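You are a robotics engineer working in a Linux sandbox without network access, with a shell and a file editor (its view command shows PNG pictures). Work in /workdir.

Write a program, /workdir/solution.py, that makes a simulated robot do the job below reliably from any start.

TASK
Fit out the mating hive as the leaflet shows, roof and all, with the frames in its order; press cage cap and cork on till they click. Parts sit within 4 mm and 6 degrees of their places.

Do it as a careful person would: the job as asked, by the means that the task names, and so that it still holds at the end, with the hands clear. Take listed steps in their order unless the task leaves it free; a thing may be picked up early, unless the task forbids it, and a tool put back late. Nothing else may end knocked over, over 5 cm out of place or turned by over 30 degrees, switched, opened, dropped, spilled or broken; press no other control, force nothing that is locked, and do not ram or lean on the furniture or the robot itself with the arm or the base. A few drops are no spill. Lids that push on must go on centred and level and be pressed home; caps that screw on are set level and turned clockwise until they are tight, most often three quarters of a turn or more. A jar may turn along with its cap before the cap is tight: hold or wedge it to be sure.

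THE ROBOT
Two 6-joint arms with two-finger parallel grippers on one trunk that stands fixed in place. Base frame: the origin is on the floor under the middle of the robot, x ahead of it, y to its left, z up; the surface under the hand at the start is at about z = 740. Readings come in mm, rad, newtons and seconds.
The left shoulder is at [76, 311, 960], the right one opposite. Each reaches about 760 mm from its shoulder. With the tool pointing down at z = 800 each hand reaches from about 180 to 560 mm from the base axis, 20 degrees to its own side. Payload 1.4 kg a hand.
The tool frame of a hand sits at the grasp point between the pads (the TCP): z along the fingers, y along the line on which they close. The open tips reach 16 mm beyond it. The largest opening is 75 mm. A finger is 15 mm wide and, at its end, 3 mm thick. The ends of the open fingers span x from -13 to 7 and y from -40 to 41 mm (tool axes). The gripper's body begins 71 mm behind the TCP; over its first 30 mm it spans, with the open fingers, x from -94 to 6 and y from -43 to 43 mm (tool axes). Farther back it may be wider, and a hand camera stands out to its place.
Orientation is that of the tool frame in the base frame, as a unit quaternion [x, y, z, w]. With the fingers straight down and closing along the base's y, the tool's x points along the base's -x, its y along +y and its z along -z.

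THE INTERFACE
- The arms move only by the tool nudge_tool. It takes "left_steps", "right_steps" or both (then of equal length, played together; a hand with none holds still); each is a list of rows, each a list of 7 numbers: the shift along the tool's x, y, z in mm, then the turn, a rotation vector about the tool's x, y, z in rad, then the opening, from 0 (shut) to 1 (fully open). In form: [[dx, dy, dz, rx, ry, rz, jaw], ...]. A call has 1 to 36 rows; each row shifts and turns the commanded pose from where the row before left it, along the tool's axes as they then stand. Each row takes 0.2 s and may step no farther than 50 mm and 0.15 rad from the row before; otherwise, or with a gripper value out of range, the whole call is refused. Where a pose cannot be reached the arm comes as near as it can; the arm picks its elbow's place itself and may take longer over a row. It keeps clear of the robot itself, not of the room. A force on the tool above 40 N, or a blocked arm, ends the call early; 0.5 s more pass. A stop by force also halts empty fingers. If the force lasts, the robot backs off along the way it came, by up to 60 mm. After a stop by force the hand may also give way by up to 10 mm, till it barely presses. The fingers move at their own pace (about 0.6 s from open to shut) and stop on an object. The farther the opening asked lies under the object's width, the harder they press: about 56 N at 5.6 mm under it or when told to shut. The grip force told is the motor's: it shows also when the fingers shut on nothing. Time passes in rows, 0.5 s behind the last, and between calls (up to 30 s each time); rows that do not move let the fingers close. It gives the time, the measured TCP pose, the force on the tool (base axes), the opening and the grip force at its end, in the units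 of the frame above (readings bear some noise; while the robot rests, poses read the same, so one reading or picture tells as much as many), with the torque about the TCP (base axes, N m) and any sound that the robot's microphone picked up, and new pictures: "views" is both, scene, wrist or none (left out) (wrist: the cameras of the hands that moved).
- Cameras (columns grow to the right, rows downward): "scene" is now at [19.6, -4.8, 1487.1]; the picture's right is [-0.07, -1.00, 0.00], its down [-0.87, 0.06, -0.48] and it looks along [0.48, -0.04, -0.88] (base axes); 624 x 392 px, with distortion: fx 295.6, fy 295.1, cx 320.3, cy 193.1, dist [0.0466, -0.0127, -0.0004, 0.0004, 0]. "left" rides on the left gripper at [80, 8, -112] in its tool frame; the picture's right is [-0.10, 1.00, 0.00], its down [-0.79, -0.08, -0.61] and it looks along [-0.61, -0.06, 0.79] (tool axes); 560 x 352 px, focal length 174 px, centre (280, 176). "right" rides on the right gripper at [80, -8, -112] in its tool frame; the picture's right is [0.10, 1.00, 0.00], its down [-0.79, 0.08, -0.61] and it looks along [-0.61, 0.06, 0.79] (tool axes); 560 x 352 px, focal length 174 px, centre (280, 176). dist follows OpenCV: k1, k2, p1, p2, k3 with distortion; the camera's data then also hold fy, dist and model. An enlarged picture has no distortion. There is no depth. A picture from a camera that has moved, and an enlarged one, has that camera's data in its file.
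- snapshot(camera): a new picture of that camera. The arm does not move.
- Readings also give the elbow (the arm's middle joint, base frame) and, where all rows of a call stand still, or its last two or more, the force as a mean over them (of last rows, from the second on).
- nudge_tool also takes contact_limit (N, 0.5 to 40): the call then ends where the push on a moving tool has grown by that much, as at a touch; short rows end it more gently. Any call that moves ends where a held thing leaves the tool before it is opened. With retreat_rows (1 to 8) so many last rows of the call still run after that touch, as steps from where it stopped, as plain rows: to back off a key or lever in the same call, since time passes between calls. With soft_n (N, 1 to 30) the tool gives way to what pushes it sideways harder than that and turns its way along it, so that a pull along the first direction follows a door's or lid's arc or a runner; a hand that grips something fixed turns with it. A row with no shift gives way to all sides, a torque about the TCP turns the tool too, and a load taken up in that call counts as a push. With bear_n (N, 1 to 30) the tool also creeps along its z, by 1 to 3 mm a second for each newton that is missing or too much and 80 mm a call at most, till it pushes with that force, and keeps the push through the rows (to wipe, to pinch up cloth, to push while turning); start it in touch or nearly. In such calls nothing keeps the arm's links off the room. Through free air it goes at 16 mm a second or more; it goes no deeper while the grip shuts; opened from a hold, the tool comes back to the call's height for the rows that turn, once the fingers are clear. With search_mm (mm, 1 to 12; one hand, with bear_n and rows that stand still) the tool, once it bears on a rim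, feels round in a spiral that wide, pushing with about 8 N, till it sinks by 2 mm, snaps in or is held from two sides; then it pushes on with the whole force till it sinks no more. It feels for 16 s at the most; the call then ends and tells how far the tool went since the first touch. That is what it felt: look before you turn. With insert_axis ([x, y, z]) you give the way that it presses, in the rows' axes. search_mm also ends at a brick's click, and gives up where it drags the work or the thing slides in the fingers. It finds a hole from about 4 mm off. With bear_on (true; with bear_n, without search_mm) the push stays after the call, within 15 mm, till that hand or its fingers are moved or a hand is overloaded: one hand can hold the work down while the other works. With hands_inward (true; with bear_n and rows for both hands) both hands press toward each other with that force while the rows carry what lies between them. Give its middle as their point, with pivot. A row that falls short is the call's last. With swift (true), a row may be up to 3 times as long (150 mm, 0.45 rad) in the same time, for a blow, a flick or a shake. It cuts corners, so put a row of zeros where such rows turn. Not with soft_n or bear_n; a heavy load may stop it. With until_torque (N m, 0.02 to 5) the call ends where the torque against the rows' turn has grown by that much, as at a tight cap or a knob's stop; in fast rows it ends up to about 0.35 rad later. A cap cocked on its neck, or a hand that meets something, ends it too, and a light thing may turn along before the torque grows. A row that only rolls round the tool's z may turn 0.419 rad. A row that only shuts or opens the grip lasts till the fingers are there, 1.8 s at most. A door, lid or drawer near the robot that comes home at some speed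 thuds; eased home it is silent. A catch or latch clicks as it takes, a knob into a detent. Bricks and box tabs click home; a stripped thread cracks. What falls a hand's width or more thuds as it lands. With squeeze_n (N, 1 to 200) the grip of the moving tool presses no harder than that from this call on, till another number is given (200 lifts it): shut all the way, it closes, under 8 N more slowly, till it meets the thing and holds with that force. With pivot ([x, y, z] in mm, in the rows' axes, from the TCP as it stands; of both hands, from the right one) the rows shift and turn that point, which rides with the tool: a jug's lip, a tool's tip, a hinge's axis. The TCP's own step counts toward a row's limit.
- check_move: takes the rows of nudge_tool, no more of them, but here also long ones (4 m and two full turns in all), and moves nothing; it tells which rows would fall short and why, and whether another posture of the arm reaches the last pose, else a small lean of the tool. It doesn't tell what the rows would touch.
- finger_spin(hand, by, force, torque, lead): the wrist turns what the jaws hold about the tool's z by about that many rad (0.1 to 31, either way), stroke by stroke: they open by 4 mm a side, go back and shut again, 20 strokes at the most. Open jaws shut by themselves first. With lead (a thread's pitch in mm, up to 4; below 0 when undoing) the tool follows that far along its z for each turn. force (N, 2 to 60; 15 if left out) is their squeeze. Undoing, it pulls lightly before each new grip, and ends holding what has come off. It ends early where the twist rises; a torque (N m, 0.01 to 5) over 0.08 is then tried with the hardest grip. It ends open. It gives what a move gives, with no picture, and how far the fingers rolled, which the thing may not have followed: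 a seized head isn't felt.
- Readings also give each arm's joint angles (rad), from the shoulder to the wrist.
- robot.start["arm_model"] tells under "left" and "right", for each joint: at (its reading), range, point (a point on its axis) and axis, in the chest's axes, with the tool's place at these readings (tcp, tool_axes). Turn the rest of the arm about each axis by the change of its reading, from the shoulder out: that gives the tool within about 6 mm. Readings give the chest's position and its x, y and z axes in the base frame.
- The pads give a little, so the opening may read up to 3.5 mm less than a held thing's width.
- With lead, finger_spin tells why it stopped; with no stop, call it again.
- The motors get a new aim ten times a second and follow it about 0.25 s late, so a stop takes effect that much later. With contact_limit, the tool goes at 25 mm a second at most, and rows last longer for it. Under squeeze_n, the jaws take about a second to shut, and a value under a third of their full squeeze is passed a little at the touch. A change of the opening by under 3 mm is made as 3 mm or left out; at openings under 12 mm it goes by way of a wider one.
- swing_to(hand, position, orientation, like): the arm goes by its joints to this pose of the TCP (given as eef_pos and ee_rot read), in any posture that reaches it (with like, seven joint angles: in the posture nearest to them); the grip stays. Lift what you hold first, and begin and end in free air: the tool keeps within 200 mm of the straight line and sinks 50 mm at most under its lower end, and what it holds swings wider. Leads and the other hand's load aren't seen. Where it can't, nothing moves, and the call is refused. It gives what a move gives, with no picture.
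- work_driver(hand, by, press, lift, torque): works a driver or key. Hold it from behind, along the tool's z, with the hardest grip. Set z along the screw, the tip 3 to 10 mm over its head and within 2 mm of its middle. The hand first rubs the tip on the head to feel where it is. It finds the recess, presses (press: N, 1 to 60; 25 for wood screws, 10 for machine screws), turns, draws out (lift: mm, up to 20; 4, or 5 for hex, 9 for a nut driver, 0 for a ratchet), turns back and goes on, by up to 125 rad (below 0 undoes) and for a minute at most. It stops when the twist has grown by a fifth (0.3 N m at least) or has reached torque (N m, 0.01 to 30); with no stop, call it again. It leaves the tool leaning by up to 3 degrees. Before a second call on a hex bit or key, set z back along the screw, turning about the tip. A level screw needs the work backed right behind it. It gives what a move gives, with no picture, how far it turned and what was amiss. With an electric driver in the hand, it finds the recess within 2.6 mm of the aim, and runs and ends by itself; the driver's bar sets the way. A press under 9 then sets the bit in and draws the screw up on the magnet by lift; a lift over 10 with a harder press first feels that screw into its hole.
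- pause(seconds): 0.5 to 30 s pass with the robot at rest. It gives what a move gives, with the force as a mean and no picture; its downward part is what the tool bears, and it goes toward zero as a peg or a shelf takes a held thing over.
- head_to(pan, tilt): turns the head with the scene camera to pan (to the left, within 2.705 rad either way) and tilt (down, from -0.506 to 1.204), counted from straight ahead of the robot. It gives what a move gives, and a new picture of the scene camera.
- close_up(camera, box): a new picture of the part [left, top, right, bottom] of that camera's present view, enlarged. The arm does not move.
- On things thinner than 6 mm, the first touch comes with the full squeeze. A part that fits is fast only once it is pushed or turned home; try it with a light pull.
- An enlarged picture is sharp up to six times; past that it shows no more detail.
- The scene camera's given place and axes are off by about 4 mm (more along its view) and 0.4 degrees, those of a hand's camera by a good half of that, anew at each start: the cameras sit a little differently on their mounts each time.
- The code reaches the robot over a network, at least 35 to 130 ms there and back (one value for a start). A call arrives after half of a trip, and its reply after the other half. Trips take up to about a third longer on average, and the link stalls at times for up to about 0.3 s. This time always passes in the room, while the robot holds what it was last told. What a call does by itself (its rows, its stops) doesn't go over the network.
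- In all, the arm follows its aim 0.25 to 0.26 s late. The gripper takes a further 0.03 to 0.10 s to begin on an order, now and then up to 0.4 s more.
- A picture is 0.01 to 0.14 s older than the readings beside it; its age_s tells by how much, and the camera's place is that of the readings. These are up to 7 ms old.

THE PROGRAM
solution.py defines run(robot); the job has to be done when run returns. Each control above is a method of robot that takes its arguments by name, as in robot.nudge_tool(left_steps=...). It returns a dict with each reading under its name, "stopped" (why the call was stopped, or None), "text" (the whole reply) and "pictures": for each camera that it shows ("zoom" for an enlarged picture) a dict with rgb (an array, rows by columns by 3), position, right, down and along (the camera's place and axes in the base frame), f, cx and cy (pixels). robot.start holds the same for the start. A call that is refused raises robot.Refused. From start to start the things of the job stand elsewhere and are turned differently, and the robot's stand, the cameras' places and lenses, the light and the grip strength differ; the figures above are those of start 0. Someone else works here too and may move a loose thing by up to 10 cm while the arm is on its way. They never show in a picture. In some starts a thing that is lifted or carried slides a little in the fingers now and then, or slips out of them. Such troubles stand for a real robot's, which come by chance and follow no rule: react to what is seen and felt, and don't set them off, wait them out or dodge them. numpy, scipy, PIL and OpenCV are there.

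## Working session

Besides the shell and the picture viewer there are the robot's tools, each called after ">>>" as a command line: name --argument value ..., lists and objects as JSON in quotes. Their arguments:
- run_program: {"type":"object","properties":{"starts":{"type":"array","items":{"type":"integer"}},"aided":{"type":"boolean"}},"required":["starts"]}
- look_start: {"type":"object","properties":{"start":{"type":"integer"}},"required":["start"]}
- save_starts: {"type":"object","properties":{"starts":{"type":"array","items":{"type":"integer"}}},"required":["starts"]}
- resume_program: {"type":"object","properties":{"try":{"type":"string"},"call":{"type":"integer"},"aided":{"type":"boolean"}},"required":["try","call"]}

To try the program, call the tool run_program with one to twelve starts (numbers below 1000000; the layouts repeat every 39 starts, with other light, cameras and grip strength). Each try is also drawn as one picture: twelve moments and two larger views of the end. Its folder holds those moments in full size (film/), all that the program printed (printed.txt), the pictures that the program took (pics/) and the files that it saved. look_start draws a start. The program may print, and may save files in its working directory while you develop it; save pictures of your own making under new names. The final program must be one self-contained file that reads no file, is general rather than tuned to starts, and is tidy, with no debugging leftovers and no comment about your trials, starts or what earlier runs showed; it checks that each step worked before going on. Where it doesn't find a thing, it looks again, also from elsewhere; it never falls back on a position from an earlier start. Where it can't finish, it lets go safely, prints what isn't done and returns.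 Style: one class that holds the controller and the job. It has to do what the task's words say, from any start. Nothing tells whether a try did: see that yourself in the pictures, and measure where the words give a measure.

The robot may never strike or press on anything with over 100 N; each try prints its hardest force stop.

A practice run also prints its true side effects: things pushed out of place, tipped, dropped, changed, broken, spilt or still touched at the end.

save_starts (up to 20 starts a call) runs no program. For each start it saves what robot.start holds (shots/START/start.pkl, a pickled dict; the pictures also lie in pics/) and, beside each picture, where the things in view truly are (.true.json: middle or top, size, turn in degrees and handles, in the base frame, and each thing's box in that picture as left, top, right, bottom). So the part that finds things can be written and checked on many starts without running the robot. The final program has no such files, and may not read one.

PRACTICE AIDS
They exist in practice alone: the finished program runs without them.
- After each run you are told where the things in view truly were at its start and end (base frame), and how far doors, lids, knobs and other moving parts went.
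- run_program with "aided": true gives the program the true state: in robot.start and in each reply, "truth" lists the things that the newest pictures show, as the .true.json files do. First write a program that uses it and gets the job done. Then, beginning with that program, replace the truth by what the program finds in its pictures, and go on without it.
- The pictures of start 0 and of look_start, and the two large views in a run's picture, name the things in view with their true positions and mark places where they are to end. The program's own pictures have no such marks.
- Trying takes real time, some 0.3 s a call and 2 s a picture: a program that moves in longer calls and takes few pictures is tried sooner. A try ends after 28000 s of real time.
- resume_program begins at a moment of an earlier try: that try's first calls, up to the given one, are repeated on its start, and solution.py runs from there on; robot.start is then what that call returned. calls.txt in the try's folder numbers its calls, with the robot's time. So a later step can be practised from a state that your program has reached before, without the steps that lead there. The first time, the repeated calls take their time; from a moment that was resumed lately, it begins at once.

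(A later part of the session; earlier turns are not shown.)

```bash
cd /workdir; cat src/60_plan.py src/68_control.py
```

```text
# ---------------------------------------------------------------- clearances

ROBOT = body("robot", pose())


def gaps(balls, bodies, far=40.0):
    """Distance from each ball to the nearest body, up to a limit."""
    flat = np.array(balls.reshape(-1, 4).T, np.float32, order="C")
    points, radii, least = flat[:3], flat[3], np.full(flat.shape[1], far, np.float32)
    for thing in bodies:
        form, corners = thing.shape, np.float32(corners_of(thing))[..., None]
        near = np.flatnonzero(np.maximum(corners.min(0) - points, points - corners.max(0)).max(0) < least + radii)
        if len(near):
            local = np.float32(thing.at[:3, :3].T @ (points[:, near] - thing.at[:3, 3:]))
            offsets = np.abs(local[:, None] - np.float32(form.middles.T[..., None]))
            offsets[0, form.round] = np.hypot(offsets[0, form.round], offsets[1, form.round])
            offsets[1, form.round] = 0
            outside = offsets - np.float32(form.halves.T[..., None])
            distance = np.sqrt((np.maximum(outside, 0) ** 2).sum(0)) + np.minimum(outside.max(0), 0)
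            least[near] = np.minimum(least[near], distance.min(0) - radii[near])
    return least.reshape(balls.shape[:-1])


def over_table(balls):
    return (balls[..., 2] - balls[..., 3] - TABLE).min(-1)


def off_table(points, ground):
    """How far points reach beyond the lines that bound the table's top."""
    return (points[..., :2] @ ground[:, :2].T + ground[:, 2]).max((-1, -2))


def off_robot(balls):
    """How far the balls stay from where the robot's guard against itself begins."""
    return gaps(np.concatenate([balls[..., :3], balls[..., 3:].clip(20)], -1), [ROBOT]).min(-1)


@cache
def filling(kind):
    """Balls that fill a thing's outline."""
    form = SHAPES[kind]
    counts = np.ceil(2 * form.half / np.clip(form.half.max() / 3.5, 12, 30)).astype(int)
    cell = form.half / counts
    middles = np.array(list(product(*[np.linspace(-h, h, n) for h, n in zip(form.half - cell, counts)]))) + form.middle
    balls = np.c_[middles, np.full(len(middles), 0.8 * np.linalg.norm(cell))]
    return balls[gaps(balls, [body(kind, pose())]) < 0]


# ---------------------------------------------------------------- grasps

def all_round(middle, width, cost):
    return [(middle, np.array([np.cos(a), np.sin(a), 0]), width, cost) for a in np.arange(6) * np.pi / 6]


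# Where the fingers may pinch a thing: the middle, the line of closing, the width, and how poor a hold it is.
FRAME_PINCHES = [((0, 0, 87), X, 19, 0), ((0, 22, 87), X, 19, 1.5), ((0, 67, 89), Z, 10, 5), ((0, 54, 50), X, 19, 6)]
PINCHES = {
    "box": ([((x, 0, 120), X, 14.4, 0) for x in (-111.8, 111.8)]
            + [((x, y, 110), Y, 14.5, 1) for x in (-80, -10, 75) for y in (-72.7, 72.7)]),
    "rack": [((x, 68.5, 89), Y, 11, abs(x) / 60) for x in (-117, -80, -40, 0, 40, 80, 117)],
    "guard": ([((0, -17, 47), X, 12, 0), ((0, -21, 52), X, 12, 0.5)]
              + [((side * x, -2, z), Y, 4, 0.5) for x, z in ((22, 46), (31, 38), (32, 48)) for side in (1, -1)]),
    "landing board": [((0, -30, 19), X, 14, 0), ((0, -30, 19), Y, 14, 0.3)],
    "foundation frame": FRAME_PINCHES, "brood frame": FRAME_PINCHES, "honey frame": FRAME_PINCHES,
    "feeder": [((0, 0, 84), X, 46, 0), ((21.25, 0, 82), X, 3.5, 0.5), ((21.25, -20, 82), X, 3.5, 1.5),
               ((21.25, 20, 82), X, 3.5, 1.5), ((0, 66, 89), Z, 10, 4)],
    "float": all_round((0, 0, 78), 11.4, 0) + all_round((0, 0, 40), 11.4, 1),
    "crown board": [((x, 0, 18), Y, 11, abs(x) / 20) for x in (-25, 0, 25)],
    "cage": ([((0, 0, 62), X, 18, 0), ((0, 13, 62), X, 18, 1), ((0, 0, 62), Y, 40, 0.5), ((0, 10, 40), X, 12, 1),
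              ((0, 0, 30), Y, 34, 1)] + all_round((0, 0, 69), 11.4, 1)),
    "cap": [((0, 0, 8), X, 19, 0), ((0, 0, 6), Z, 12, 1)],
    "cork": [((0, 0, 18), X, 35.6, 0), ((0, 0, 12), Z, 24, 1)],
    "roof": [((0, 0, 57), Y, 17, 0), ((14, 0, 57), Y, 17, 2)]}
PAD = np.array([(x, 0, z, 0) for x in np.arange(-5, 6, 2) for z in np.arange(-5, 16, 2)], float)
SPARE_OPENINGS = np.array([9, 15, 26])
BACKING = pose(np.outer([0, 14, 32, 55], -Z))
HANDS = list(SIDE)
CAMERA_SIGHT = np.array([-0.58, 0, 0.81])
CARE = {"cork": 3, "cage": 1.5, "cap": 1.5}  # how much more a good view counts where these are fitted
DETOUR = 6  # the cost of setting a thing down on its way


@cache
def grasps_of(kind):
    """Tool poses in a thing's own axes that pinch it well; those that its symmetry makes alike share a row."""
    options = []
    for middle, axis, width, cost in PINCHES[kind]:
        for angle, flip, shallow in product(np.arange(30) * 12 * DEG, (1, -1), (1, 6, 10, 13)):
            along = carry(spin(axis, angle), X if axis[2] else Z)
            options.append((frame_of(middle - shallow * along, flip * axis, along), width, cost))
    tools, widths, costs = (np.array(column) for column in zip(*options))
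    itself = [body(kind, pose())]
    own = gaps(carry_balls(tools[:, None] @ BACKING, hand_balls("left", widths[:, None] + 8)), itself, 4.0).min((1, 2))
    pads = PAD + np.multiply.outer(widths[:, None] / 2 - 1.2, [0, 1, 0, 0])
    area = 4 * (gaps(carry_balls(tools, pads), itself, 1.0) < 0).sum(1)
    keep = (own > 2) & (area >= 36)
    tools = likenesses(kind) @ tools[keep, None]
    return Record(tools=tools.reshape(-1, 4, 4), alike=tools.shape[1], care=CARE.get(kind, 0), widths=np.repeat(widths[keep], tools.shape[1]),
                  costs=np.repeat(costs[keep] + (4 - own[keep]) / 2 + 130 / area[keep], tools.shape[1]))


def shun(options, tool):
    """Makes the grasps or strokes dearer that resemble one which has failed."""
    offsets = inverse(tool) @ options.tools
    near = np.exp(-(turn_of(offsets) ** 2).sum(1) / 0.3 ** 2 - (offsets[:, :3, 3] ** 2).sum(1) / 15 ** 2)
    options.costs = options.costs + 3 * np.repeat(near.reshape(-1, options.alike).max(1), options.alike)


def strain(room):
    """The cost of coming close to a joint's limit."""
    return np.where(room > 0.05, 2 * ((0.3 - room).clip(0) / 0.2) ** 2 + ((0.12 - room).clip(0) / 0.03) ** 2, np.inf)


def crowding(margin):
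    """The cost of coming close to another thing."""
    return np.where(margin > 1, ((8 - margin).clip(0) / 4) ** 2 + (3.5 - margin).clip(0) ** 2, np.inf)


def awkwardness(tools):
    """The cost of fingers that lean, and of a camera that looks at them from low down."""
    return 1 + tools[..., 2, 2] + 7 * (0.6 + tools[..., 2, :3] @ CAMERA_SIGHT).clip(0)


def rough_costs(grasps, ways):
    """For each way (poses of a thing, from its rest outward), hand and grasp: a cost that heeds only reach and table."""
    costs, heights = np.full((len(ways), 2, len(grasps.tools)), np.inf), {}
    for row, way in zip(costs, ways):
        level = way[0, 2].round(3).tobytes()
        if level not in heights:
            heights[level] = over_table(carry_balls(way[0] @ grasps.tools, hand_balls("left", grasps.widths + 9)))
        above = np.flatnonzero(heights[level] > 0.5)
        for side, hand in enumerate(HANDS):
            some = above[solve(hand, way[0] @ grasps.tools[above])[1] > 0.05]
            tools = np.array([way[0] @ grasps.tools[some] @ BACKING[-1], *(way[[0, -1], None] @ grasps.tools[some])])
            row[side, some] = strain(solve(hand, tools)[1].min(0)) + grasps.costs[some] + awkwardness(tools[1])
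    return costs


def exact_costs(tools, widths, way, hand, obstacles, doubt):
    """What nearness to other things adds to the cost of some grasps, and the best opening for each; the way may be off by doubt."""
    empty, laden = way[0] @ tools[:, None] @ BACKING, way @ tools[:, None]
    q, room = solve(hand, np.concatenate([empty, laden], 1))
    links = arm_balls(hand, q)[..., 4:, :]

    def hands(poses, spare):
        return carry_balls(poses, hand_balls(hand, widths[:, None] + spare))

    def clearance(balls):
        return gaps(balls, obstacles, 13.0 + doubt).min((1, 2)) - doubt

    margins = np.array([np.minimum(clearance(hands(empty, spare)), spare / 2) for spare in SPARE_OPENINGS])
    margin = np.minimum(margins.max(0), np.minimum(clearance(hands(laden, 0)), clearance(links) - 4))
    balls = np.concatenate([hands(np.concatenate([empty, laden], 1), 9), links], 2)
    own = off_robot(balls).min(1)
    allowed = (own > 3) & (room.min(1) > 0.05) & (over_table(balls[:, :, 2 * len(FINGER):]).min(1) > 6)
    spare = SPARE_OPENINGS[(margins + 0.02 * SPARE_OPENINGS[:, None]).argmax(0)]
    return np.where(allowed, crowding(margin) + ((40 - own).clip(0) / 10) ** 2, np.inf), widths + spare


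def refine(costs, openings, merits, grasps, way, obstacles, doubt=0):
    """Makes the most promising rough costs (by hand and grasp) of a way exact; those then have an opening."""
    for side, hand in enumerate(HANDS):
        if not openings[side].any():
            some = np.flatnonzero(np.isfinite(costs[side]))
            balls = carry_balls(way[0] @ grasps.tools[some], hand_balls(hand, grasps.widths[some] + 9))
            costs[side, some[(gaps(balls, obstacles, 2.0).min(1) < 1) | (off_robot(balls) < 3)]] = np.inf
    merits = np.where(openings > 0, np.inf, costs + merits)
    sides, best = np.unravel_index(np.argsort(merits, axis=None)[:min(30, np.isfinite(merits).sum())], merits.shape)
    for side in set(sides):
        some = best[sides == side]
        extra, openings[side, some] = exact_costs(grasps.tools[some], grasps.widths[some], way, HANDS[side], obstacles, doubt)
        costs[side, some] += extra


def best_hold(grasps, way, obstacles, priors=0.0):
    """The hand and grasp that suit a way best, given what each costs beforehand; None if none will do."""
    costs = rough_costs(grasps, [way])[0] + priors
    openings = np.zeros_like(costs)
    while np.isfinite(costs).any():
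        side, index = np.unravel_index(costs.argmin(), costs.shape)
        if openings[side, index]:
            return Record(hand=HANDS[side], tool=grasps.tools[index], width=grasps.widths[index], leave=way, join=way,
                          openings=[openings[side, index]] * 2, cost=costs[side, index])
        refine(costs, openings, 0, grasps, way, obstacles)
    return None


def choose_moves(grasps, start, goals, stops, obstacles, ground):
    """The best chain of moves that takes a thing from a way to one of the goals, if need be by some stops.

    Each move tells the hand, the grasp, the ways that it leaves and joins, and the opening at both.
    """
    def first_costs(some):
        risks = ((off_table(np.array([way[:1, :3, 3] for way in some]), ground) + 130).clip(0) / 50) ** 2
        return rough_costs(grasps, some).reshape(len(some), -1, grasps.alike) + risks[:, None, None]

    ways, count = [start, *goals], len(grasps.tools)
    ends, costs = np.arange(1, len(ways)), first_costs(ways)
    if len(goals) == 1:
        costs[1] += np.tile(grasps.care * awkwardness(goals[0][0] @ grasps.tools), 2).reshape(costs[1].shape)
    openings, moves, least = np.zeros_like(costs), None, np.inf

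    def best_chain(length):
        layers = [np.array([0])] + [np.arange(ends[-1] + 1, len(ways))] * (length - 1) + [ends]
        least, reached, holding = costs.min(2), [np.zeros(1)], []
        for here, there in zip(layers, layers[1:]):
            holding.append((reached[-1][:, None] + least[here]).min(0))
            reached.append((holding[-1] + least[there]).min(1))
        row, chain = ends[reached[-1].argmin()], []
        for layer, held, before in zip(layers[-2::-1], holding[::-1], reached[-2::-1]):
            hold = (held + least[row]).argmin()
            chain.insert(0, (layer[(before + least[layer, hold]).argmin()], row, hold))
            row = chain[0][0]
        return reached[-1].min(), chain

    def move(source, target, hold):
        options = [hold * grasps.alike + costs[row, hold].argmin() for row in (source, target)]
        first, second = (grasps.tools[option % count] for option in options)
        return Record(hand=HANDS[options[0] // count], tool=first, width=grasps.widths[options[0] % count],
                      leave=ways[source], join=ways[target] @ second @ inverse(first),
                      openings=[openings[row].ravel()[option] for row, option in zip((source, target), options)],
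                      cost=costs[[source, target], hold].min(1).sum())

    for length in (1, 2, 3) if goals else ():
        if moves and least < costs[0].min() + costs[ends].min() + (DETOUR + 2.5) * (length - 1):
            break
        if length == 2:
            more = stops() if np.isfinite(costs[0]).any() and np.isfinite(costs[1:]).any() else []
            if not more:
                break
            ways, costs = ways + more, np.r_[costs, first_costs(more)]
            openings = np.r_[openings, np.zeros_like(costs[-len(more):])]
        for _ in range(120):
            total, chain = best_chain(length)
            if total + DETOUR * (length - 1) >= least:
                break
            unsure = [(row, other) for *rows, hold in chain for row, other in (rows, rows[::-1])
                      if not openings[row, hold, costs[row, hold].argmin()]]
            if not unsure:
                moves, least = [move(*link) for link in chain], total + DETOUR * (length - 1)
            for row, other in unsure:
                merits = np.repeat(costs[other].min(1), grasps.alike).reshape(2, count)
                refine(costs[row].reshape(2, count), openings[row].reshape(2, count), merits, grasps, ways[row], obstacles,
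                       4 * (row > ends[-1]))
    return moves


def price(moves):
    return sum(move.cost + DETOUR for move in moves) - DETOUR if moves else np.inf


def lifting_cost(thing, obstacles):
    hold = best_hold(grasps_of(thing.kind), lifting_way(thing.kind, thing.at, obstacles), obstacles)
    return hold.cost if hold else np.inf


def roomiest(tool, hand, opening, obstacles):
    """A pose just beside a grasp, to which the open fingers have the most room on their way."""
    shifts = np.array(list(product(range(-6, 7, 2), range(-3, 4), [0])))
    balls = carry_balls((tool @ pose(shifts))[:, None] @ pose(np.outer(range(0, 33, 4), -Z)), hand_balls(hand, opening))
    margins = np.minimum(gaps(balls, obstacles, 7.0).min((1, 2)), over_table(balls).min(1) + 3)
    return tool @ pose(shifts[np.argmax(margins - 0.3 * np.linalg.norm(shifts, axis=1))])


def lifting_way(kind, at, obstacles):
    """Poses straight up from a thing's rest till it is clear of what stands around it."""
    heights = np.arange(30, 160, 14)
    clear = gaps(carry_balls(pose(np.outer(heights, Z)) @ at, filling(kind)), obstacles).min(1) > 5
    return pose(np.outer(np.linspace(0, heights[clear.argmax()], 4), Z)) @ at


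def free_stops(kind, rest, obstacles, kept_clear, ground):
    """Ways to set a thing down in one of its rests where the table is free."""
    spots = np.array(list(product(np.arange(230, 700, 20), np.arange(-660, 661, 20), [0])))
    turned = spin(Z, np.arange(0, full_turn(kind, rest), 30 * DEG)) @ rest
    balls = carry_balls(pose(spots)[:, None] @ turned, filling(kind))
    room = np.minimum(gaps(balls, obstacles, 60.0).min(-1), gaps(balls, kept_clear, 60.0).min(-1) + 12)
    reach = np.min([np.abs(np.linalg.norm((spots - shoulder(hand))[:, :2], axis=1) - 400) for hand in HANDS], axis=0)
    merit = np.where((off_table(balls, ground) < -20) & (room > 15), room - (reach[:, None] - 80).clip(0) / 4, -np.inf)
    stops = []
    while np.isfinite(merit).any() and len(stops) < 200:
        best = merit.max(1).argmax()
        stops += [pose(np.outer([0, 12, 30], Z) + spots[best]) @ at for at in turned[np.isfinite(merit[best])]]
        merit[np.linalg.norm(spots - spots[best], axis=1) < 70] = -np.inf
    return stops


# ---------------------------------------------------------------- paths through free air

def span(hand, first, second):
    """A measure (mm) of the way between two postures."""
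    levers = np.array([480, 480, 400, 330, 300, 260])
    return np.linalg.norm((first - second) * levers, axis=-1)


def find_path(hand, start, end, clearance, dice):
    """Postures from start to end whose straight joins keep clear; clearance gives the margin of postures."""
    def clear(firsts, seconds):
        counts = (span(hand, firsts, seconds) / 18).astype(int) + 2
        join = np.repeat(np.arange(len(counts)), counts)
        shares = np.concatenate([np.linspace(0, 1, count) for count in counts])[:, None]
        postures = firsts[join] + shares * (seconds - firsts)[join]
        needed = np.minimum(*(margin + wanted / 140 * span(hand, postures, q) - 1.5 for margin, q in zip(at_ends, (start, end))))
        return np.bincount(join, clearance(postures) < needed.clip(max=wanted)) == 0

    def grow(tree):
        """Adds branches, mostly upward ones, to a list of paths."""
        stems = [tree[k] for k in dice.integers(len(tree), size=100)]
        tips = np.array([stem[-1] for stem in stems])
        tools, wander = forward(hand, tips), dice.uniform(0, 1, (100, 1)) ** 2
        turned = pose(turn=0.45 * wander * dice.normal(size=(100, 3))) @ tools
        turned[:, :3, 3] = tools[:, :3, 3] + 80 * wander * dice.normal(size=(100, 3)) + np.outer(dice.uniform(0, 180, 100), Z)
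        postures, room = solve(hand, turned)
        postures[room < 0.06] = tips[room < 0.06] + 0.15 * dice.normal(size=((room < 0.06).sum(), 6))
        good = (solve(hand, forward(hand, postures))[1] > 0.06) & clear(tips, postures)
        tree += [np.r_[stems[k], postures[[k]]] for k in np.flatnonzero(good)]

    def length(path):
        return span(hand, path[:-1], path[1:]).sum() + 40 * len(path)

    def shortened(path):
        skip = np.flatnonzero(clear(np.tile(path[0], (len(path) - 1, 1)), path[1:])).max(initial=0) + 1
        return np.r_[path[:1], shortened(path[skip:])] if skip < len(path) - 1 else path[[0, -1]]

    at_ends, outs, ins = clearance(np.array([start, end])), [start[None]], [end[None]]
    for wanted in (28, 28, 28, 28, 14, 14, 14, 7, 7, 7, 7, 3, 3, 3):
        firsts, seconds = (np.array([path[-1] for path in tree]) for tree in (outs, ins))
        joins = span(hand, firsts[:, None], seconds)
        totals = np.add.outer(*([length(path) for path in tree] for tree in (outs, ins))) + joins
        some = np.r_[np.argsort(totals, axis=None)[:30], np.argsort(joins, axis=None)[:20], dice.permutation(joins.size)[:25]]
        for batch in np.array_split(sorted(set(some), key=totals.item), len(some) // 15 + 1):
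            first, second = np.unravel_index(batch, totals.shape)
            for k in np.flatnonzero(clear(firsts[first], seconds[second]))[:1]:
                return shortened(np.r_[outs[first[k]], ins[second[k]][::-1]])
        grow(outs)
        grow(ins)
    return None


# ---------------------------------------------------------------- steering a soft arm
# An arm's error has 18 parts: each joint's fixed offset and passing drift, then its camera's shift and turn.

SLACK = np.array([0.25, 1.1, 0.9, 1.1, 0.8, 0.85]) * DEG  # how far friction holds each joint behind its aim
JUMP = np.array([0.1, 0.17, 0.2, 0.27, 0.13, 0.12]) * DEG  # how unevenly each joint slips
MOST_LEAD = 5 * DEG  # how far an aim may run ahead of a joint that is held back
STIFFNESS = np.array([80e3, 80e3, 80e3, 10e3, 10e3, 10e3])  # N mm a rad
DRIFT = 0.4 * DEG
ERROR_SPREADS = np.r_[np.array([1.0, 1.8, 2.0, 2.2, 2.0, 2.2]) * DEG, np.full(6, DRIFT), 2, 2, 2, np.full(3, 0.3 * DEG)]
JOINT_CHOICES = np.array(list(product((0, 1), repeat=6)), float)


def joints_of(reply, hand):
    q, side = reply[hand + "_joint angles"], SIDE[hand]
    return np.array([-side * q[0], q[1], q[3], q[4], side * (q[5] - np.pi / 2), -side * q[6]])


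def new_arm(hand, start):
    q = joints_of(start, hand)
    usual = solve(hand, pose((400, 150 * SIDE[hand], 820), (0, np.pi, 0)))[0]
    tip = np.c_[point_rates(hand, usual, forward(hand, usual)[:3, 3])[:3], np.zeros((3, 12))]
    return Record(hand=hand, q=q, aim=q, slack=SLACK, jump=JUMP, sag=np.zeros(6), jaw=FULL_OPENING, opening=FULL_OPENING,
                  mount=inverse(forward(hand, q)) @ camera_pose(start["pictures"][hand]), error=np.zeros(18),
                  doubt=np.linalg.inv(np.diag(ERROR_SPREADS ** -2.0) + tip.T @ tip / 7 ** 2), table=TABLE_TONE,
                  lens=view_of(start["pictures"][hand], pose()), parked=False, calibrated=False,
                  held=None, width=0.0, grip=None, first_grip=None, origin=None, way_out=[])


def offsets_of(arm):
    return arm.error[:6] + arm.error[6:12]


def tool_of(arm):
    return forward(arm.hand, arm.q + offsets_of(arm))


def eye_of(arm):
    return tool_of(arm) @ arm.mount @ pose(arm.error[12:15], arm.error[15:])


def note_posture(arm, q):
    """Takes new joint readings; the drift of a joint that has moved is no longer known."""
    kept = np.r_[np.ones(6), np.exp(-np.abs(q - arm.q) / 0.15), np.ones(6)]
    arm.q, arm.error = q, arm.error * kept
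    arm.doubt = arm.doubt * np.outer(kept, kept) + np.diag((1 - kept ** 2) * DRIFT ** 2 + (0.015 * ERROR_SPREADS) ** 2)


def eye_play(arm):
    """The twists by which a hand's camera may be off, and the arm's error that goes with each."""
    joints = joint_twists(arm.hand, arm.q + offsets_of(arm))
    rates = np.c_[joints, joints, freedoms(eye_of(arm), np.ones(6))]
    twists = np.linalg.cholesky(rates @ arm.doubt @ rates.T)
    return twists, np.linalg.solve(twists, rates @ arm.doubt).T


def point_rates(hand, q, point):
    """How each joint shifts a point that rides on the tool, and how it turns the tool."""
    twists = joint_twists(hand, q)
    return np.r_[twists[:3] + np.cross(twists[3:].T, point).T, twists[3:]]


def within_limits(aims, margin=0.012):
    return np.clip(aims, np.maximum(JOINT_LOW + margin, [-9, -9, ELBOW_CRANK + 0.1, -9, -9, -9]), JOINT_HIGH - margin)


def postures_for(arm, tools):
    """Postures that bring the TCP to the places of some poses, turned as near to them as the joints allow."""
    reached = tools
    for _ in range(5):
        reached = np.concatenate([reached[..., :3], tools[..., 3:]], -1)
        postures = within_limits(solve(arm.hand, reached)[0] - offsets_of(arm), 0.035) + offsets_of(arm)
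        reached = forward(arm.hand, postures)
    misses = inverse(tools) @ reached
    if np.linalg.norm(misses[:, :3, 3], axis=1).max() > 8 or np.linalg.norm(turn_of(misses), axis=1).max() > 14 * DEG:
        raise RuntimeError(f"the {arm.hand} arm doesn't reach")
    return postures


def rows_through(poses, jaw):
    """Rows for nudge_tool that lead through poses."""
    rows = []
    for start, end in zip(poses, poses[1:]):
        count = int(max(np.linalg.norm(end[:3, 3] - start[:3, 3]) / 48, np.linalg.norm(turn_of(inverse(start) @ end)) / 0.145))
        marks = between(start, end, np.linspace(0, 1, count + 2))
        steps = inverse(marks[:-1]) @ marks[1:]
        rows += np.c_[steps[:, :3, 3], turn_of(steps), np.full(count + 1, jaw / FULL_OPENING)].tolist()
    return rows


def paced(hand, path, speed):
    """A posture for each row along a path, at a speed in mm a row, easing in and out."""
    lengths = np.r_[0, np.cumsum(span(hand, path[:-1], path[1:]) + 1e-6)]
    tools = forward(hand, path)
    travel = max(np.linalg.norm(np.diff(tools[:, :3, 3], axis=0), axis=1).sum(), 0.6 * lengths[-1])
    count = int(travel / speed) + 2
    strides = np.minimum(np.arange(count) + 0.8, np.arange(count)[::-1] + 0.5).clip(max=2.5)
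    marks = np.cumsum(strides) / strides.sum() * lengths[-1]
    return np.array([np.interp(marks, lengths, angles) for angles in path.T]).T


def aims_for(arm, path):
    """Aims that run ahead of a path by as much as friction holds the joints back; and how each joint ends."""
    reached, senses = arm.q, [np.zeros(6)]
    for q in path:
        moved = np.abs(q - reached) > 0.0014
        senses.append(np.where(moved, np.sign(q - reached), senses[-1]))
        reached = np.where(moved, q, reached)
    senses = np.array(senses[1:] + senses[-1:])
    leads = np.where(senses == 0, 0.6 * (arm.aim - arm.q - arm.sag), senses * arm.slack)
    leads[0] *= 0.75
    return np.r_[[arm.q], path] + arm.sag + leads, senses[-1]


def give(hand, q, wrench):
    """How far the aim must lie beyond a posture for the tool to exert a wrench."""
    return wrench @ joint_twists(hand, q) / STIFFNESS


def no_loads(tools):
    return np.zeros((len(tools), 6))


def clicked(heard):
    return "snap" in heard or "click" in heard


def correction(arm, goal, point, weights):
    """The weighted miss of a point on the tool, and the turns and the aim that mend it with the joints that suit best."""
    at = tool_of(arm)
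    miss = weights @ np.r_[carry(goal, point) - carry(at, point), turn_of(goal @ inverse(at))]
    rates = weights @ point_rates(arm.hand, arm.q + offsets_of(arm), carry(at, point))
    chosen = rates * JOINT_CHOICES[:, None]
    turns = np.linalg.solve(np.swapaxes(chosen, 1, 2) @ chosen + 60 * np.eye(6), (miss @ chosen)[..., None])[..., 0]
    senses, lead = np.sign(turns), (arm.aim - arm.q - arm.sag).clip(-MOST_LEAD, MOST_LEAD)
    leads = np.where(senses == 0, 0.6 * lead, np.where(lead * senses > 0.6 * arm.slack, lead, 0.7 * senses * arm.slack))
    aims = arm.q + turns + arm.sag + leads
    possible = turns + (within_limits(aims) - aims) * JOINT_CHOICES
    left = ((miss - possible @ rates.T) ** 2).sum(1) + 0.5 * JOINT_CHOICES @ ((rates * arm.jump) ** 2).sum(0)
    best = 1 + left[1:].argmin()
    return Record(miss=np.linalg.norm(miss), turns=turns[best], aim=aims[best])


def miss_weights(axis, along, radius):
    """Weights for a miss: less along an axis than across it, and a turn counts by how far it moves a radius."""
    weights = np.diag([1.0, 1, 1, radius, radius, radius])
    weights[:3, :3] -= (1 - along) * np.outer(axis, axis)
    return weights
```

```bash
cd /workdir; cat src/70_robot.py src/75_handle.py
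```

```text
# ---------------------------------------------------------------- the controller and the job

PARKING = {hand: pose((130, 560 * side, 1000), (0, np.pi, 0)) for hand, side in SIDE.items()}
OVERVIEW = np.array([(300, 640, TABLE), (300, -660, TABLE), (190, 0, TABLE), (800, 0, TABLE + 90)])
TABLE_SPOTS = np.array(list(product(np.arange(230, 830, 25), np.arange(-575.0, 576, 25))))
LARGE = ("box", "roof", "crown board", "leaflet", "foundation frame", "honey frame", "brood frame", "second brood frame",
         "rack", "feeder", "parts block")
SMALL = ("cap", "cork", "landing board", "float", "cage", "guard")
FAIR_STEREO = 0.3
DITHERS = np.array([(0, 0), (-1.6, 0.6), (1.2, -1.1), (-2, -1.3)])  # shifts of the aim along the camera's sight and across it
PARTS = ("box", *(part.name for part in STEPS))
KINDS = {name: name for name in LARGE + SMALL} | {part.name: part.kind for part in STEPS}


class HiveFitter:
    """Keeps track of the arms and of the things on the table, and fits out the hive.

    A move that goes wrong raises RuntimeError; the job then frees its hands, looks again and plans anew.
    """

    def __init__(self, robot):
        self.robot = robot
        self.arms = {hand: new_arm(hand, robot.start) for hand in HANDS}
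        self.head = None
        self.things = {}
        self.lost = {}
        self.ground = None
        self.at_hand = None
        self.fetched = []
        self.vacated = {}
        self.poor_stands = []
        self.rack_home = None
        self.clicked = set()
        self.heard = ""
        self.dice = np.random.default_rng(0)
        grasps_of.cache_clear()
        strokes_of.cache_clear()

    def obstacles(self, *but):
        """The known things but for some, and what has been fitted on those."""
        names = {rider.name for thing in but if thing for rider in self.riders(thing)}
        return [thing for thing in self.things.values() if thing.name not in names]

    def riders(self, base):
        """A thing and all that has been fitted on it."""
        return [base] + [rider for thing in self.things.values() if thing.base == base.name for rider in self.riders(thing)]

    def shift(self, thing, at):
        change = at @ inverse(thing.at)
        for rider in self.riders(thing):
            rider.at = change @ rider.at

    def follow(self, arm, grip):
        if arm.held:
            self.shift(arm.held, tool_of(arm) @ grip)

    def forget(self, thing):
        """Drops what was known of a thing; the arms keep off the place where it was last till it is found."""
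        for rider in self.riders(thing):
            del self.things[rider.name]
            self.lost[rider.name] = heap_of(rider, self.obstacles())
            self.clicked.discard(rider.name)

    # ------------------------------------------------------------ moving

    def order(self, control, **arguments):
        """Calls one of the robot's controls and takes in the readings."""
        try:
            reply = getattr(self.robot, control)(**arguments)
        except self.robot.Refused as refusal:
            raise RuntimeError(f"{control} was refused: {refusal}") from refusal
        for hand, arm in self.arms.items():
            if hand + "_opening" in reply:
                note_posture(arm, joints_of(reply, hand))
                arm.opening = reply[hand + "_opening"]
                self.follow(arm, arm.grip)
        self.heard += "".join(line for line in reply.get("text", "").splitlines() if line.startswith("heard"))
        return reply

    def swing(self, arm, aim):
        at = forward(arm.hand, aim)
        self.order("swing_to", hand=arm.hand, position=at[:3, 3].tolist(),
                   orientation=Rotation.from_matrix(at[:3, :3]).as_quat().tolist())
        arm.aim = aim

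    def relax(self, arm):
        """Sets an arm's aim to where it is, so that it presses on nothing."""
        self.swing(arm, within_limits(arm.q + arm.sag))

    def nudge(self, arm, aims, **options):
        aims = within_limits(aims)
        rows = rows_through(forward(arm.hand, np.r_[[arm.aim], aims]), arm.jaw)
        arm.aim, arm.parked = aims[-1], False
        for first in range(0, len(rows), 36):
            reply = self.order("nudge_tool", **{arm.hand + "_steps": rows[first:first + 36]}, **options)
            if reply["stopped"] or "out of reach" in reply["text"]:
                arm.aim = arm.q
                self.relax(arm)
                raise RuntimeError(f"the {arm.hand} arm was {reply['stopped'] or 'short of its aim'}")

    def drive(self, arm, path, speed, loads=None):
        """Leads an arm along postures. loads gives the wrenches for tool poses in touch; in free air it learns its lag."""
        start = arm.q
        path = paced(arm.hand, np.r_[[start], path - offsets_of(arm)], speed)
        aims, senses = aims_for(arm, path)
        if loads:
            path = np.r_[[start], path] + offsets_of(arm)
            aims += [give(arm.hand, q, wrench) for q, wrench in zip(path, loads(forward(arm.hand, path)))]
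        self.nudge(arm, aims)
        if not loads:
            if span(arm.hand, arm.q, path[-1]) > 45 + 35 * bool(arm.held):
                self.relax(arm)
                raise RuntimeError(f"the {arm.hand} arm is held back")
            lag = (arm.aim - arm.q - arm.sag - senses * arm.slack) * (senses * (arm.q - start) > 0.03)
            arm.slack = (arm.slack + 0.1 * senses * lag).clip(0.5 * SLACK, 2 * SLACK)
            arm.sag = arm.sag + (0.5 if arm.held else 0.1) * lag

    def glide(self, arm, poses, speed=12, loads=None):
        """Leads the tool in straight lines through poses."""
        corners = [tool_of(arm), *poses]
        line = np.concatenate([between(a, b, np.linspace(0, 1, 7)[1:]) for a, b in zip(corners, corners[1:])])
        self.drive(arm, postures_for(arm, line), speed, loads)

    def settle(self, arm, goal, point, weights, within, tries=5):
        """Corrects the arm till a point on the tool is where the goal would put it."""
        for _ in range(tries):
            start, mend = arm.q, correction(arm, goal, point, weights)
            if mend.miss < within:
                return
            self.nudge(arm, [(arm.aim + mend.aim) / 2, mend.aim])
            moved = (arm.q - start) * np.sign(mend.turns)
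            arm.jump = np.where(moved > 0.001, np.maximum(JUMP, (arm.jump + moved - np.abs(mend.turns)) / 2), arm.jump)

    def clearance(self, arm, postures):
        """How far an arm and its load would stay, in each of some postures, from all that they must keep off."""
        own, tools = hand_balls(arm.hand, max(arm.opening, arm.jaw)), forward(arm.hand, postures)
        as_read = off_robot(carry_balls(forward(arm.hand, postures - offsets_of(arm)), own))
        if arm.held:
            own = np.r_[own, carry_balls(arm.grip, filling(arm.held.kind))]
        balls = np.concatenate([carry_balls(tools, own), arm_balls(arm.hand, postures)[..., 3:, :]], -2)
        margins = [gaps(balls, [*self.obstacles(arm.held), *self.lost.values()]).min(-1), over_table(balls),
                   off_robot(balls), as_read, (780 - np.abs(balls[..., 1]) - balls[..., 3]).min(-1)]
        if arm.held:
            margins.append(-10 - off_table(carry(tools @ arm.grip, [arm.held.shape.middle]), self.ground))
        return np.min(margins, axis=0)

    def travel(self, arm, goal, opening=None):
        """Takes the tool through free air to a pose, the other arm out of its way."""
        if goal is not PARKING[arm.hand]:
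            self.park(self.arms[OTHER[arm.hand]])
        arm.jaw = arm.jaw if opening is None else min(opening, FULL_OPENING)
        end, clearance = postures_for(arm, goal[None])[0], partial(self.clearance, arm)
        for _ in range(3):
            path = find_path(arm.hand, arm.q + offsets_of(arm), end, clearance, self.dice)
            if path is not None:
                return self.thread(arm, np.concatenate([np.linspace(a, b, 13)[1:] for a, b in zip(path, path[1:])]))
            if not self.edge_away(arm):
                break
        raise RuntimeError(f"the {arm.hand} arm finds no way")

    def thread(self, arm, path):
        """Leads an arm along a path; before a narrow end it looks where it truly is, and slows down."""
        margins, speed = self.clearance(arm, path), 26 if arm.held else 34
        roomy = np.flatnonzero(margins > 18)
        if margins[-1] < 10 and len(roomy):
            self.drive(arm, path[:roomy[-1] + 1], speed)
            self.look(arm)
            path, speed = path[roomy[-1] + 1:], 12
        self.drive(arm, path, speed)

    def edge_away(self, arm):
        """Moves an arm a little, to where it has more room; tells whether there is such a place."""
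        start = arm.q + offsets_of(arm)
        nearby = within_limits(arm.q + 0.05 * self.dice.normal(size=(500, 6)), 0.05) + offsets_of(arm)
        margins = self.clearance(arm, np.linspace(start, nearby, 4))
        best = margins.sum(0).argmax()
        if margins[-1, best] < margins[0, best] + 2:
            return False
        self.drive(arm, nearby[[best]], 6, no_loads)
        return True

    def park(self, arm):
        if not arm.parked:
            self.travel(arm, PARKING[arm.hand])
            arm.parked = True

    def set_jaws(self, arm, opening):
        arm.jaw = min(opening, FULL_OPENING)
        self.nudge(arm, [arm.aim] * 2)

    # ------------------------------------------------------------ taking and putting

    def reach_in(self, arm, goal, weights):
        """Brings the open fingers straight to a pose; where they meet something, draws them back. Tells whether they got there."""
        self.settle(arm, goal @ BACKING[2], 8 * Z, weights, 1.6, 4)
        for back in (22, 11, 0):
            target = goal @ pose(-back * Z)
            self.glide(arm, [target], 6, no_loads)
            if (inverse(target) @ tool_of(arm))[2, 3] < -7:
                self.relax(arm)
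                self.glide(arm, [tool_of(arm) @ pose((back - 26) * Z)], 6, no_loads)
                return False
            if back > 20:
                self.settle(arm, target, 8 * Z, weights, 2, 2)
        return True

    def pinch(self, thing, move):
        """Brings the fingers round a thing and shuts them."""
        arm, self.at_hand = self.arms[move.hand], (grasps_of(thing.kind), move.tool)
        self.travel(arm, thing.at @ move.tool @ BACKING[-1], move.openings[0])
        self.sight(arm, thing)
        weights = miss_weights((thing.at @ move.tool)[:3, 2], 0.7, 25)
        self.glide(arm, [thing.at @ move.tool @ BACKING[2]])
        self.settle(arm, thing.at @ move.tool @ BACKING[2], 8 * Z, weights, 2.5, 2)
        for _ in range(3):
            self.sight(arm, thing, focus=around(thing.at @ move.tool, 45))
            goal = thing.at @ move.tool
            if self.reach_in(arm, roomiest(goal, arm.hand, arm.jaw, self.obstacles()), weights):
                break
        else:
            raise RuntimeError(f"the fingers meet something by the {thing.name}")
        self.settle(arm, goal, 8 * Z, weights, 1.6, 3)
        self.set_jaws(arm, 0)
        if abs(arm.opening - move.width + 1) > min(3.5, move.width / 2 + 0.5):
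            raise RuntimeError(f"the {thing.name} isn't between the fingers")
        return arm

    def take(self, thing, move):
        """Grasps a thing and lifts it clear."""
        arm = self.pinch(thing, move)
        off = inverse(tool_of(arm)) @ thing.at @ move.tool
        thing.base = None
        arm.held, arm.width, arm.origin, arm.way_out = thing, arm.opening, move, []
        arm.grip = arm.first_grip = pose(off[:3, 3] * [1, 0, 1], turn_of(off) * Y) @ inverse(move.tool)
        if len(move.leave) > 1:
            self.glide(arm, pose(move.leave[1:, :3, 3] - move.leave[0, :3, 3]) @ tool_of(arm))
        return arm

    def let_go(self, arm, opening):
        """Opens the fingers and draws them back."""
        self.relax(arm)
        arm.held = None
        self.set_jaws(arm, opening)
        arm.sag, arm.jump = np.zeros(6), JUMP
        back = tool_of(arm) @ BACKING
        balls = carry_balls(back, hand_balls(arm.hand, arm.opening))
        margins = np.min([gaps(balls, self.obstacles(), 2.0).min(1), off_robot(balls) - 8, over_table(balls)], axis=0)
        free = np.minimum.accumulate((solve(arm.hand, back)[1] > -0.03) & (margins > margins[0] - 3))
        if free[1]:
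            self.glide(arm, back[free][1:])

    def feed(self, arm, at, point, lag=5.5):
        """Brings the held thing to a pose, in short strides at first; gives how far a point of it has stayed behind."""
        goal, point = at @ inverse(arm.grip), carry(arm.grip, point)
        way = carry(goal, point) - carry(tool_of(arm), point)
        length, weights = np.linalg.norm(way), miss_weights(Z, 1, max(np.linalg.norm(arm.held.shape.half), 40))

        def behind(target):
            return (carry(target, point) - carry(tool_of(arm), point)) @ unit(way)

        for done in [*(done for done in (3, 6, 9, 12) if done < length - 2), length]:
            target = pose((done - length) * unit(way)) @ goal
            if behind(target) > 14:
                self.glide(arm, [pose(-4 * unit(way)) @ target], 8, no_loads)
            for _ in range(2 * int(behind(target) < 16)):
                self.nudge(arm, np.linspace(arm.aim, correction(arm, target, point, weights).aim, 3)[1:])
                if behind(target) < lag - 1.3:
                    break
            else:
                break
        return behind(goal)

    def press(self, arm, force, till_click):
        """Pushes with the fingers, harder and harder up to a force; not if they slide on what they hold."""
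        start, postures, height = arm.aim, arm.q + offsets_of(arm), tool_of(arm)[2, 3]
        for newtons in np.arange(np.linalg.norm(force), 0, -6)[::-1]:
            if till_click and (clicked(self.heard) or arm.held and height - tool_of(arm)[2, 3] > 6):
                break
            aim = start + give(arm.hand, postures, wrench_at(tool_of(arm)[:3, 3], newtons * unit(force)))
            try:
                self.nudge(arm, [(arm.aim + aim) / 2, aim, aim])
            except RuntimeError:
                break

    def click_home(self, arm, part):
        """Presses on the top of a part that hasn't clicked yet, with the shut fingers."""
        if not clicked(self.heard):
            self.set_jaws(arm, 0)
            tool, base = tool_of(arm), self.things[part.base]
            tip = np.array([np.clip(-45 * tool[2, 0], -4.5, 4.5), 0, 15.5])
            for height in (25, 12, 9):
                top = carry(base.at @ part.seat, 2 * SHAPES[part.kind].middle)
                goal = pose(top + height * Z - carry(tool, tip)) @ tool
                self.glide(arm, [goal], 8)
                self.settle(arm, goal, tip, miss_weights(Z, 0.5, 10), 1.5, 3)
                if height > 10:
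                    self.look(arm, unsure=base)
            self.glide(arm, [pose(-9 * Z) @ goal], 4, no_loads)
            self.press(arm, -36 * Z, True)
            self.relax(arm)
            self.glide(arm, [pose(30 * Z) @ goal])
        if not clicked(self.heard):
            raise RuntimeError(f"the {part.name} doesn't click")
        self.clicked.add(part.name)

    def set_down(self, arm, way, opening):
        """Puts the held thing on the table, or back where it was."""
        thing = arm.held
        self.travel(arm, way[-1] @ inverse(arm.grip))
        for attempt in range(3):
            if attempt:
                self.relax(arm)
                self.glide(arm, [way[-1] @ inverse(arm.grip)], 8, no_loads)
            self.look(arm, with_head=bool(attempt))
            self.settle(arm, way[-1] @ inverse(arm.grip), carry(arm.grip, thing.shape.middle), miss_weights(Z, 0.3, 60), 2.5, 3)
            if self.feed(arm, pose(-2.5 * Z) @ way[0], thing.shape.middle) < 11:
                break
        self.let_go(arm, opening)
        thing.at = pose((middle_of(thing) - carry(way[0], thing.shape.middle)) * [1, 1, 0]) @ way[0]
        self.sight(arm, thing)

    def line_up(self, arm, target, at, point, weights, within):
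        """Looks and corrects till a point of the held thing stays where a pose in a target's axes wants it."""
        for turn in range(4):
            goal, tip = target.at @ at @ inverse(arm.grip), carry(arm.grip, point)
            if turn and correction(arm, goal, tip, weights).miss < 1.3 * within:
                break
            self.settle(arm, goal, tip, weights, within if turn else 2.5)
            if turn < 3:
                focus = np.r_[corners_of(arm.held), around(arm.held.at @ pose(point), 40)]
                self.look(arm, focus, with_head=True, unsure=target)

    def insert(self, arm, part, way, gates, engaged):
        """Brings the held part in along its way (in its base's axes); where it catches, it is drawn back and aimed anew."""
        thing, base, radius = arm.held, self.things[part.base], np.linalg.norm(arm.held.shape.half[:2])
        outward = base.at[:3, :3] @ part.outward
        sideways = unit(np.cross(base.at[:3, :3].T @ tool_of(arm)[:3, :3] @ CAMERA_SIGHT, part.outward))
        dithers = pose(DITHERS @ [np.cross(part.outward, sideways), sideways])
        weights, home = miss_weights(outward, 0.4, max(radius, 15)), np.allclose(way[0, :3, 3], part.seat[:3, 3], atol=1)
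        self.heard, arm.way_out = "", base.at @ way
        for gate in sorted(gates, reverse=True):
            point, beyond = gates[gate], max([other for other in gates if other < gate], default=0)
            target = self.things[part.guide] if part.guide and beyond else base
            marks = way if target is base else inverse(SEATS[target.name]) @ way
            for attempt, dither in enumerate(dithers):
                if attempt:
                    depth = (carry(target.at @ marks[gate], point) - carry(thing.at, point)) @ outward
                    self.relax(arm)
                    self.glide(arm, [pose(depth * outward) @ tool_of(arm)], 8, no_loads)
                elif engaged:
                    squared = base.at @ way[0]
                    squared[:3, 3] += carry(thing.at, point) - carry(squared, point)
                    self.glide(arm, [squared @ inverse(arm.grip)], 4, no_loads)
                elif gate == max(gates):
                    self.glide(arm, [target.at @ marks[gate] @ inverse(arm.grip)], 8, no_loads)
                if attempt or not engaged:
                    self.line_up(arm, target, dither @ marks[gate], point, weights, 1.5 if radius > 120 or beyond else 1.0)
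                    if gate > beyond + 1:
                        self.glide(arm, target.at @ dither @ marks[gate - 1:beyond:-1] @ inverse(arm.grip), 3, no_loads)
                end = marks[beyond] if beyond else pose(-1.5 * part.outward) @ dither @ marks[0]
                if self.feed(arm, target.at @ end, point, part.lag) < part.lag:
                    break
            else:
                raise RuntimeError(f"the {thing.name} doesn't go in")
        if home:
            self.press(arm, -part.push * outward, part.push == CLICKING_PUSH)
        if part.name == "crown board":
            self.line_up(arm, base, way[0], 0 * Z, miss_weights(Z, 0, radius), 1.2)
```

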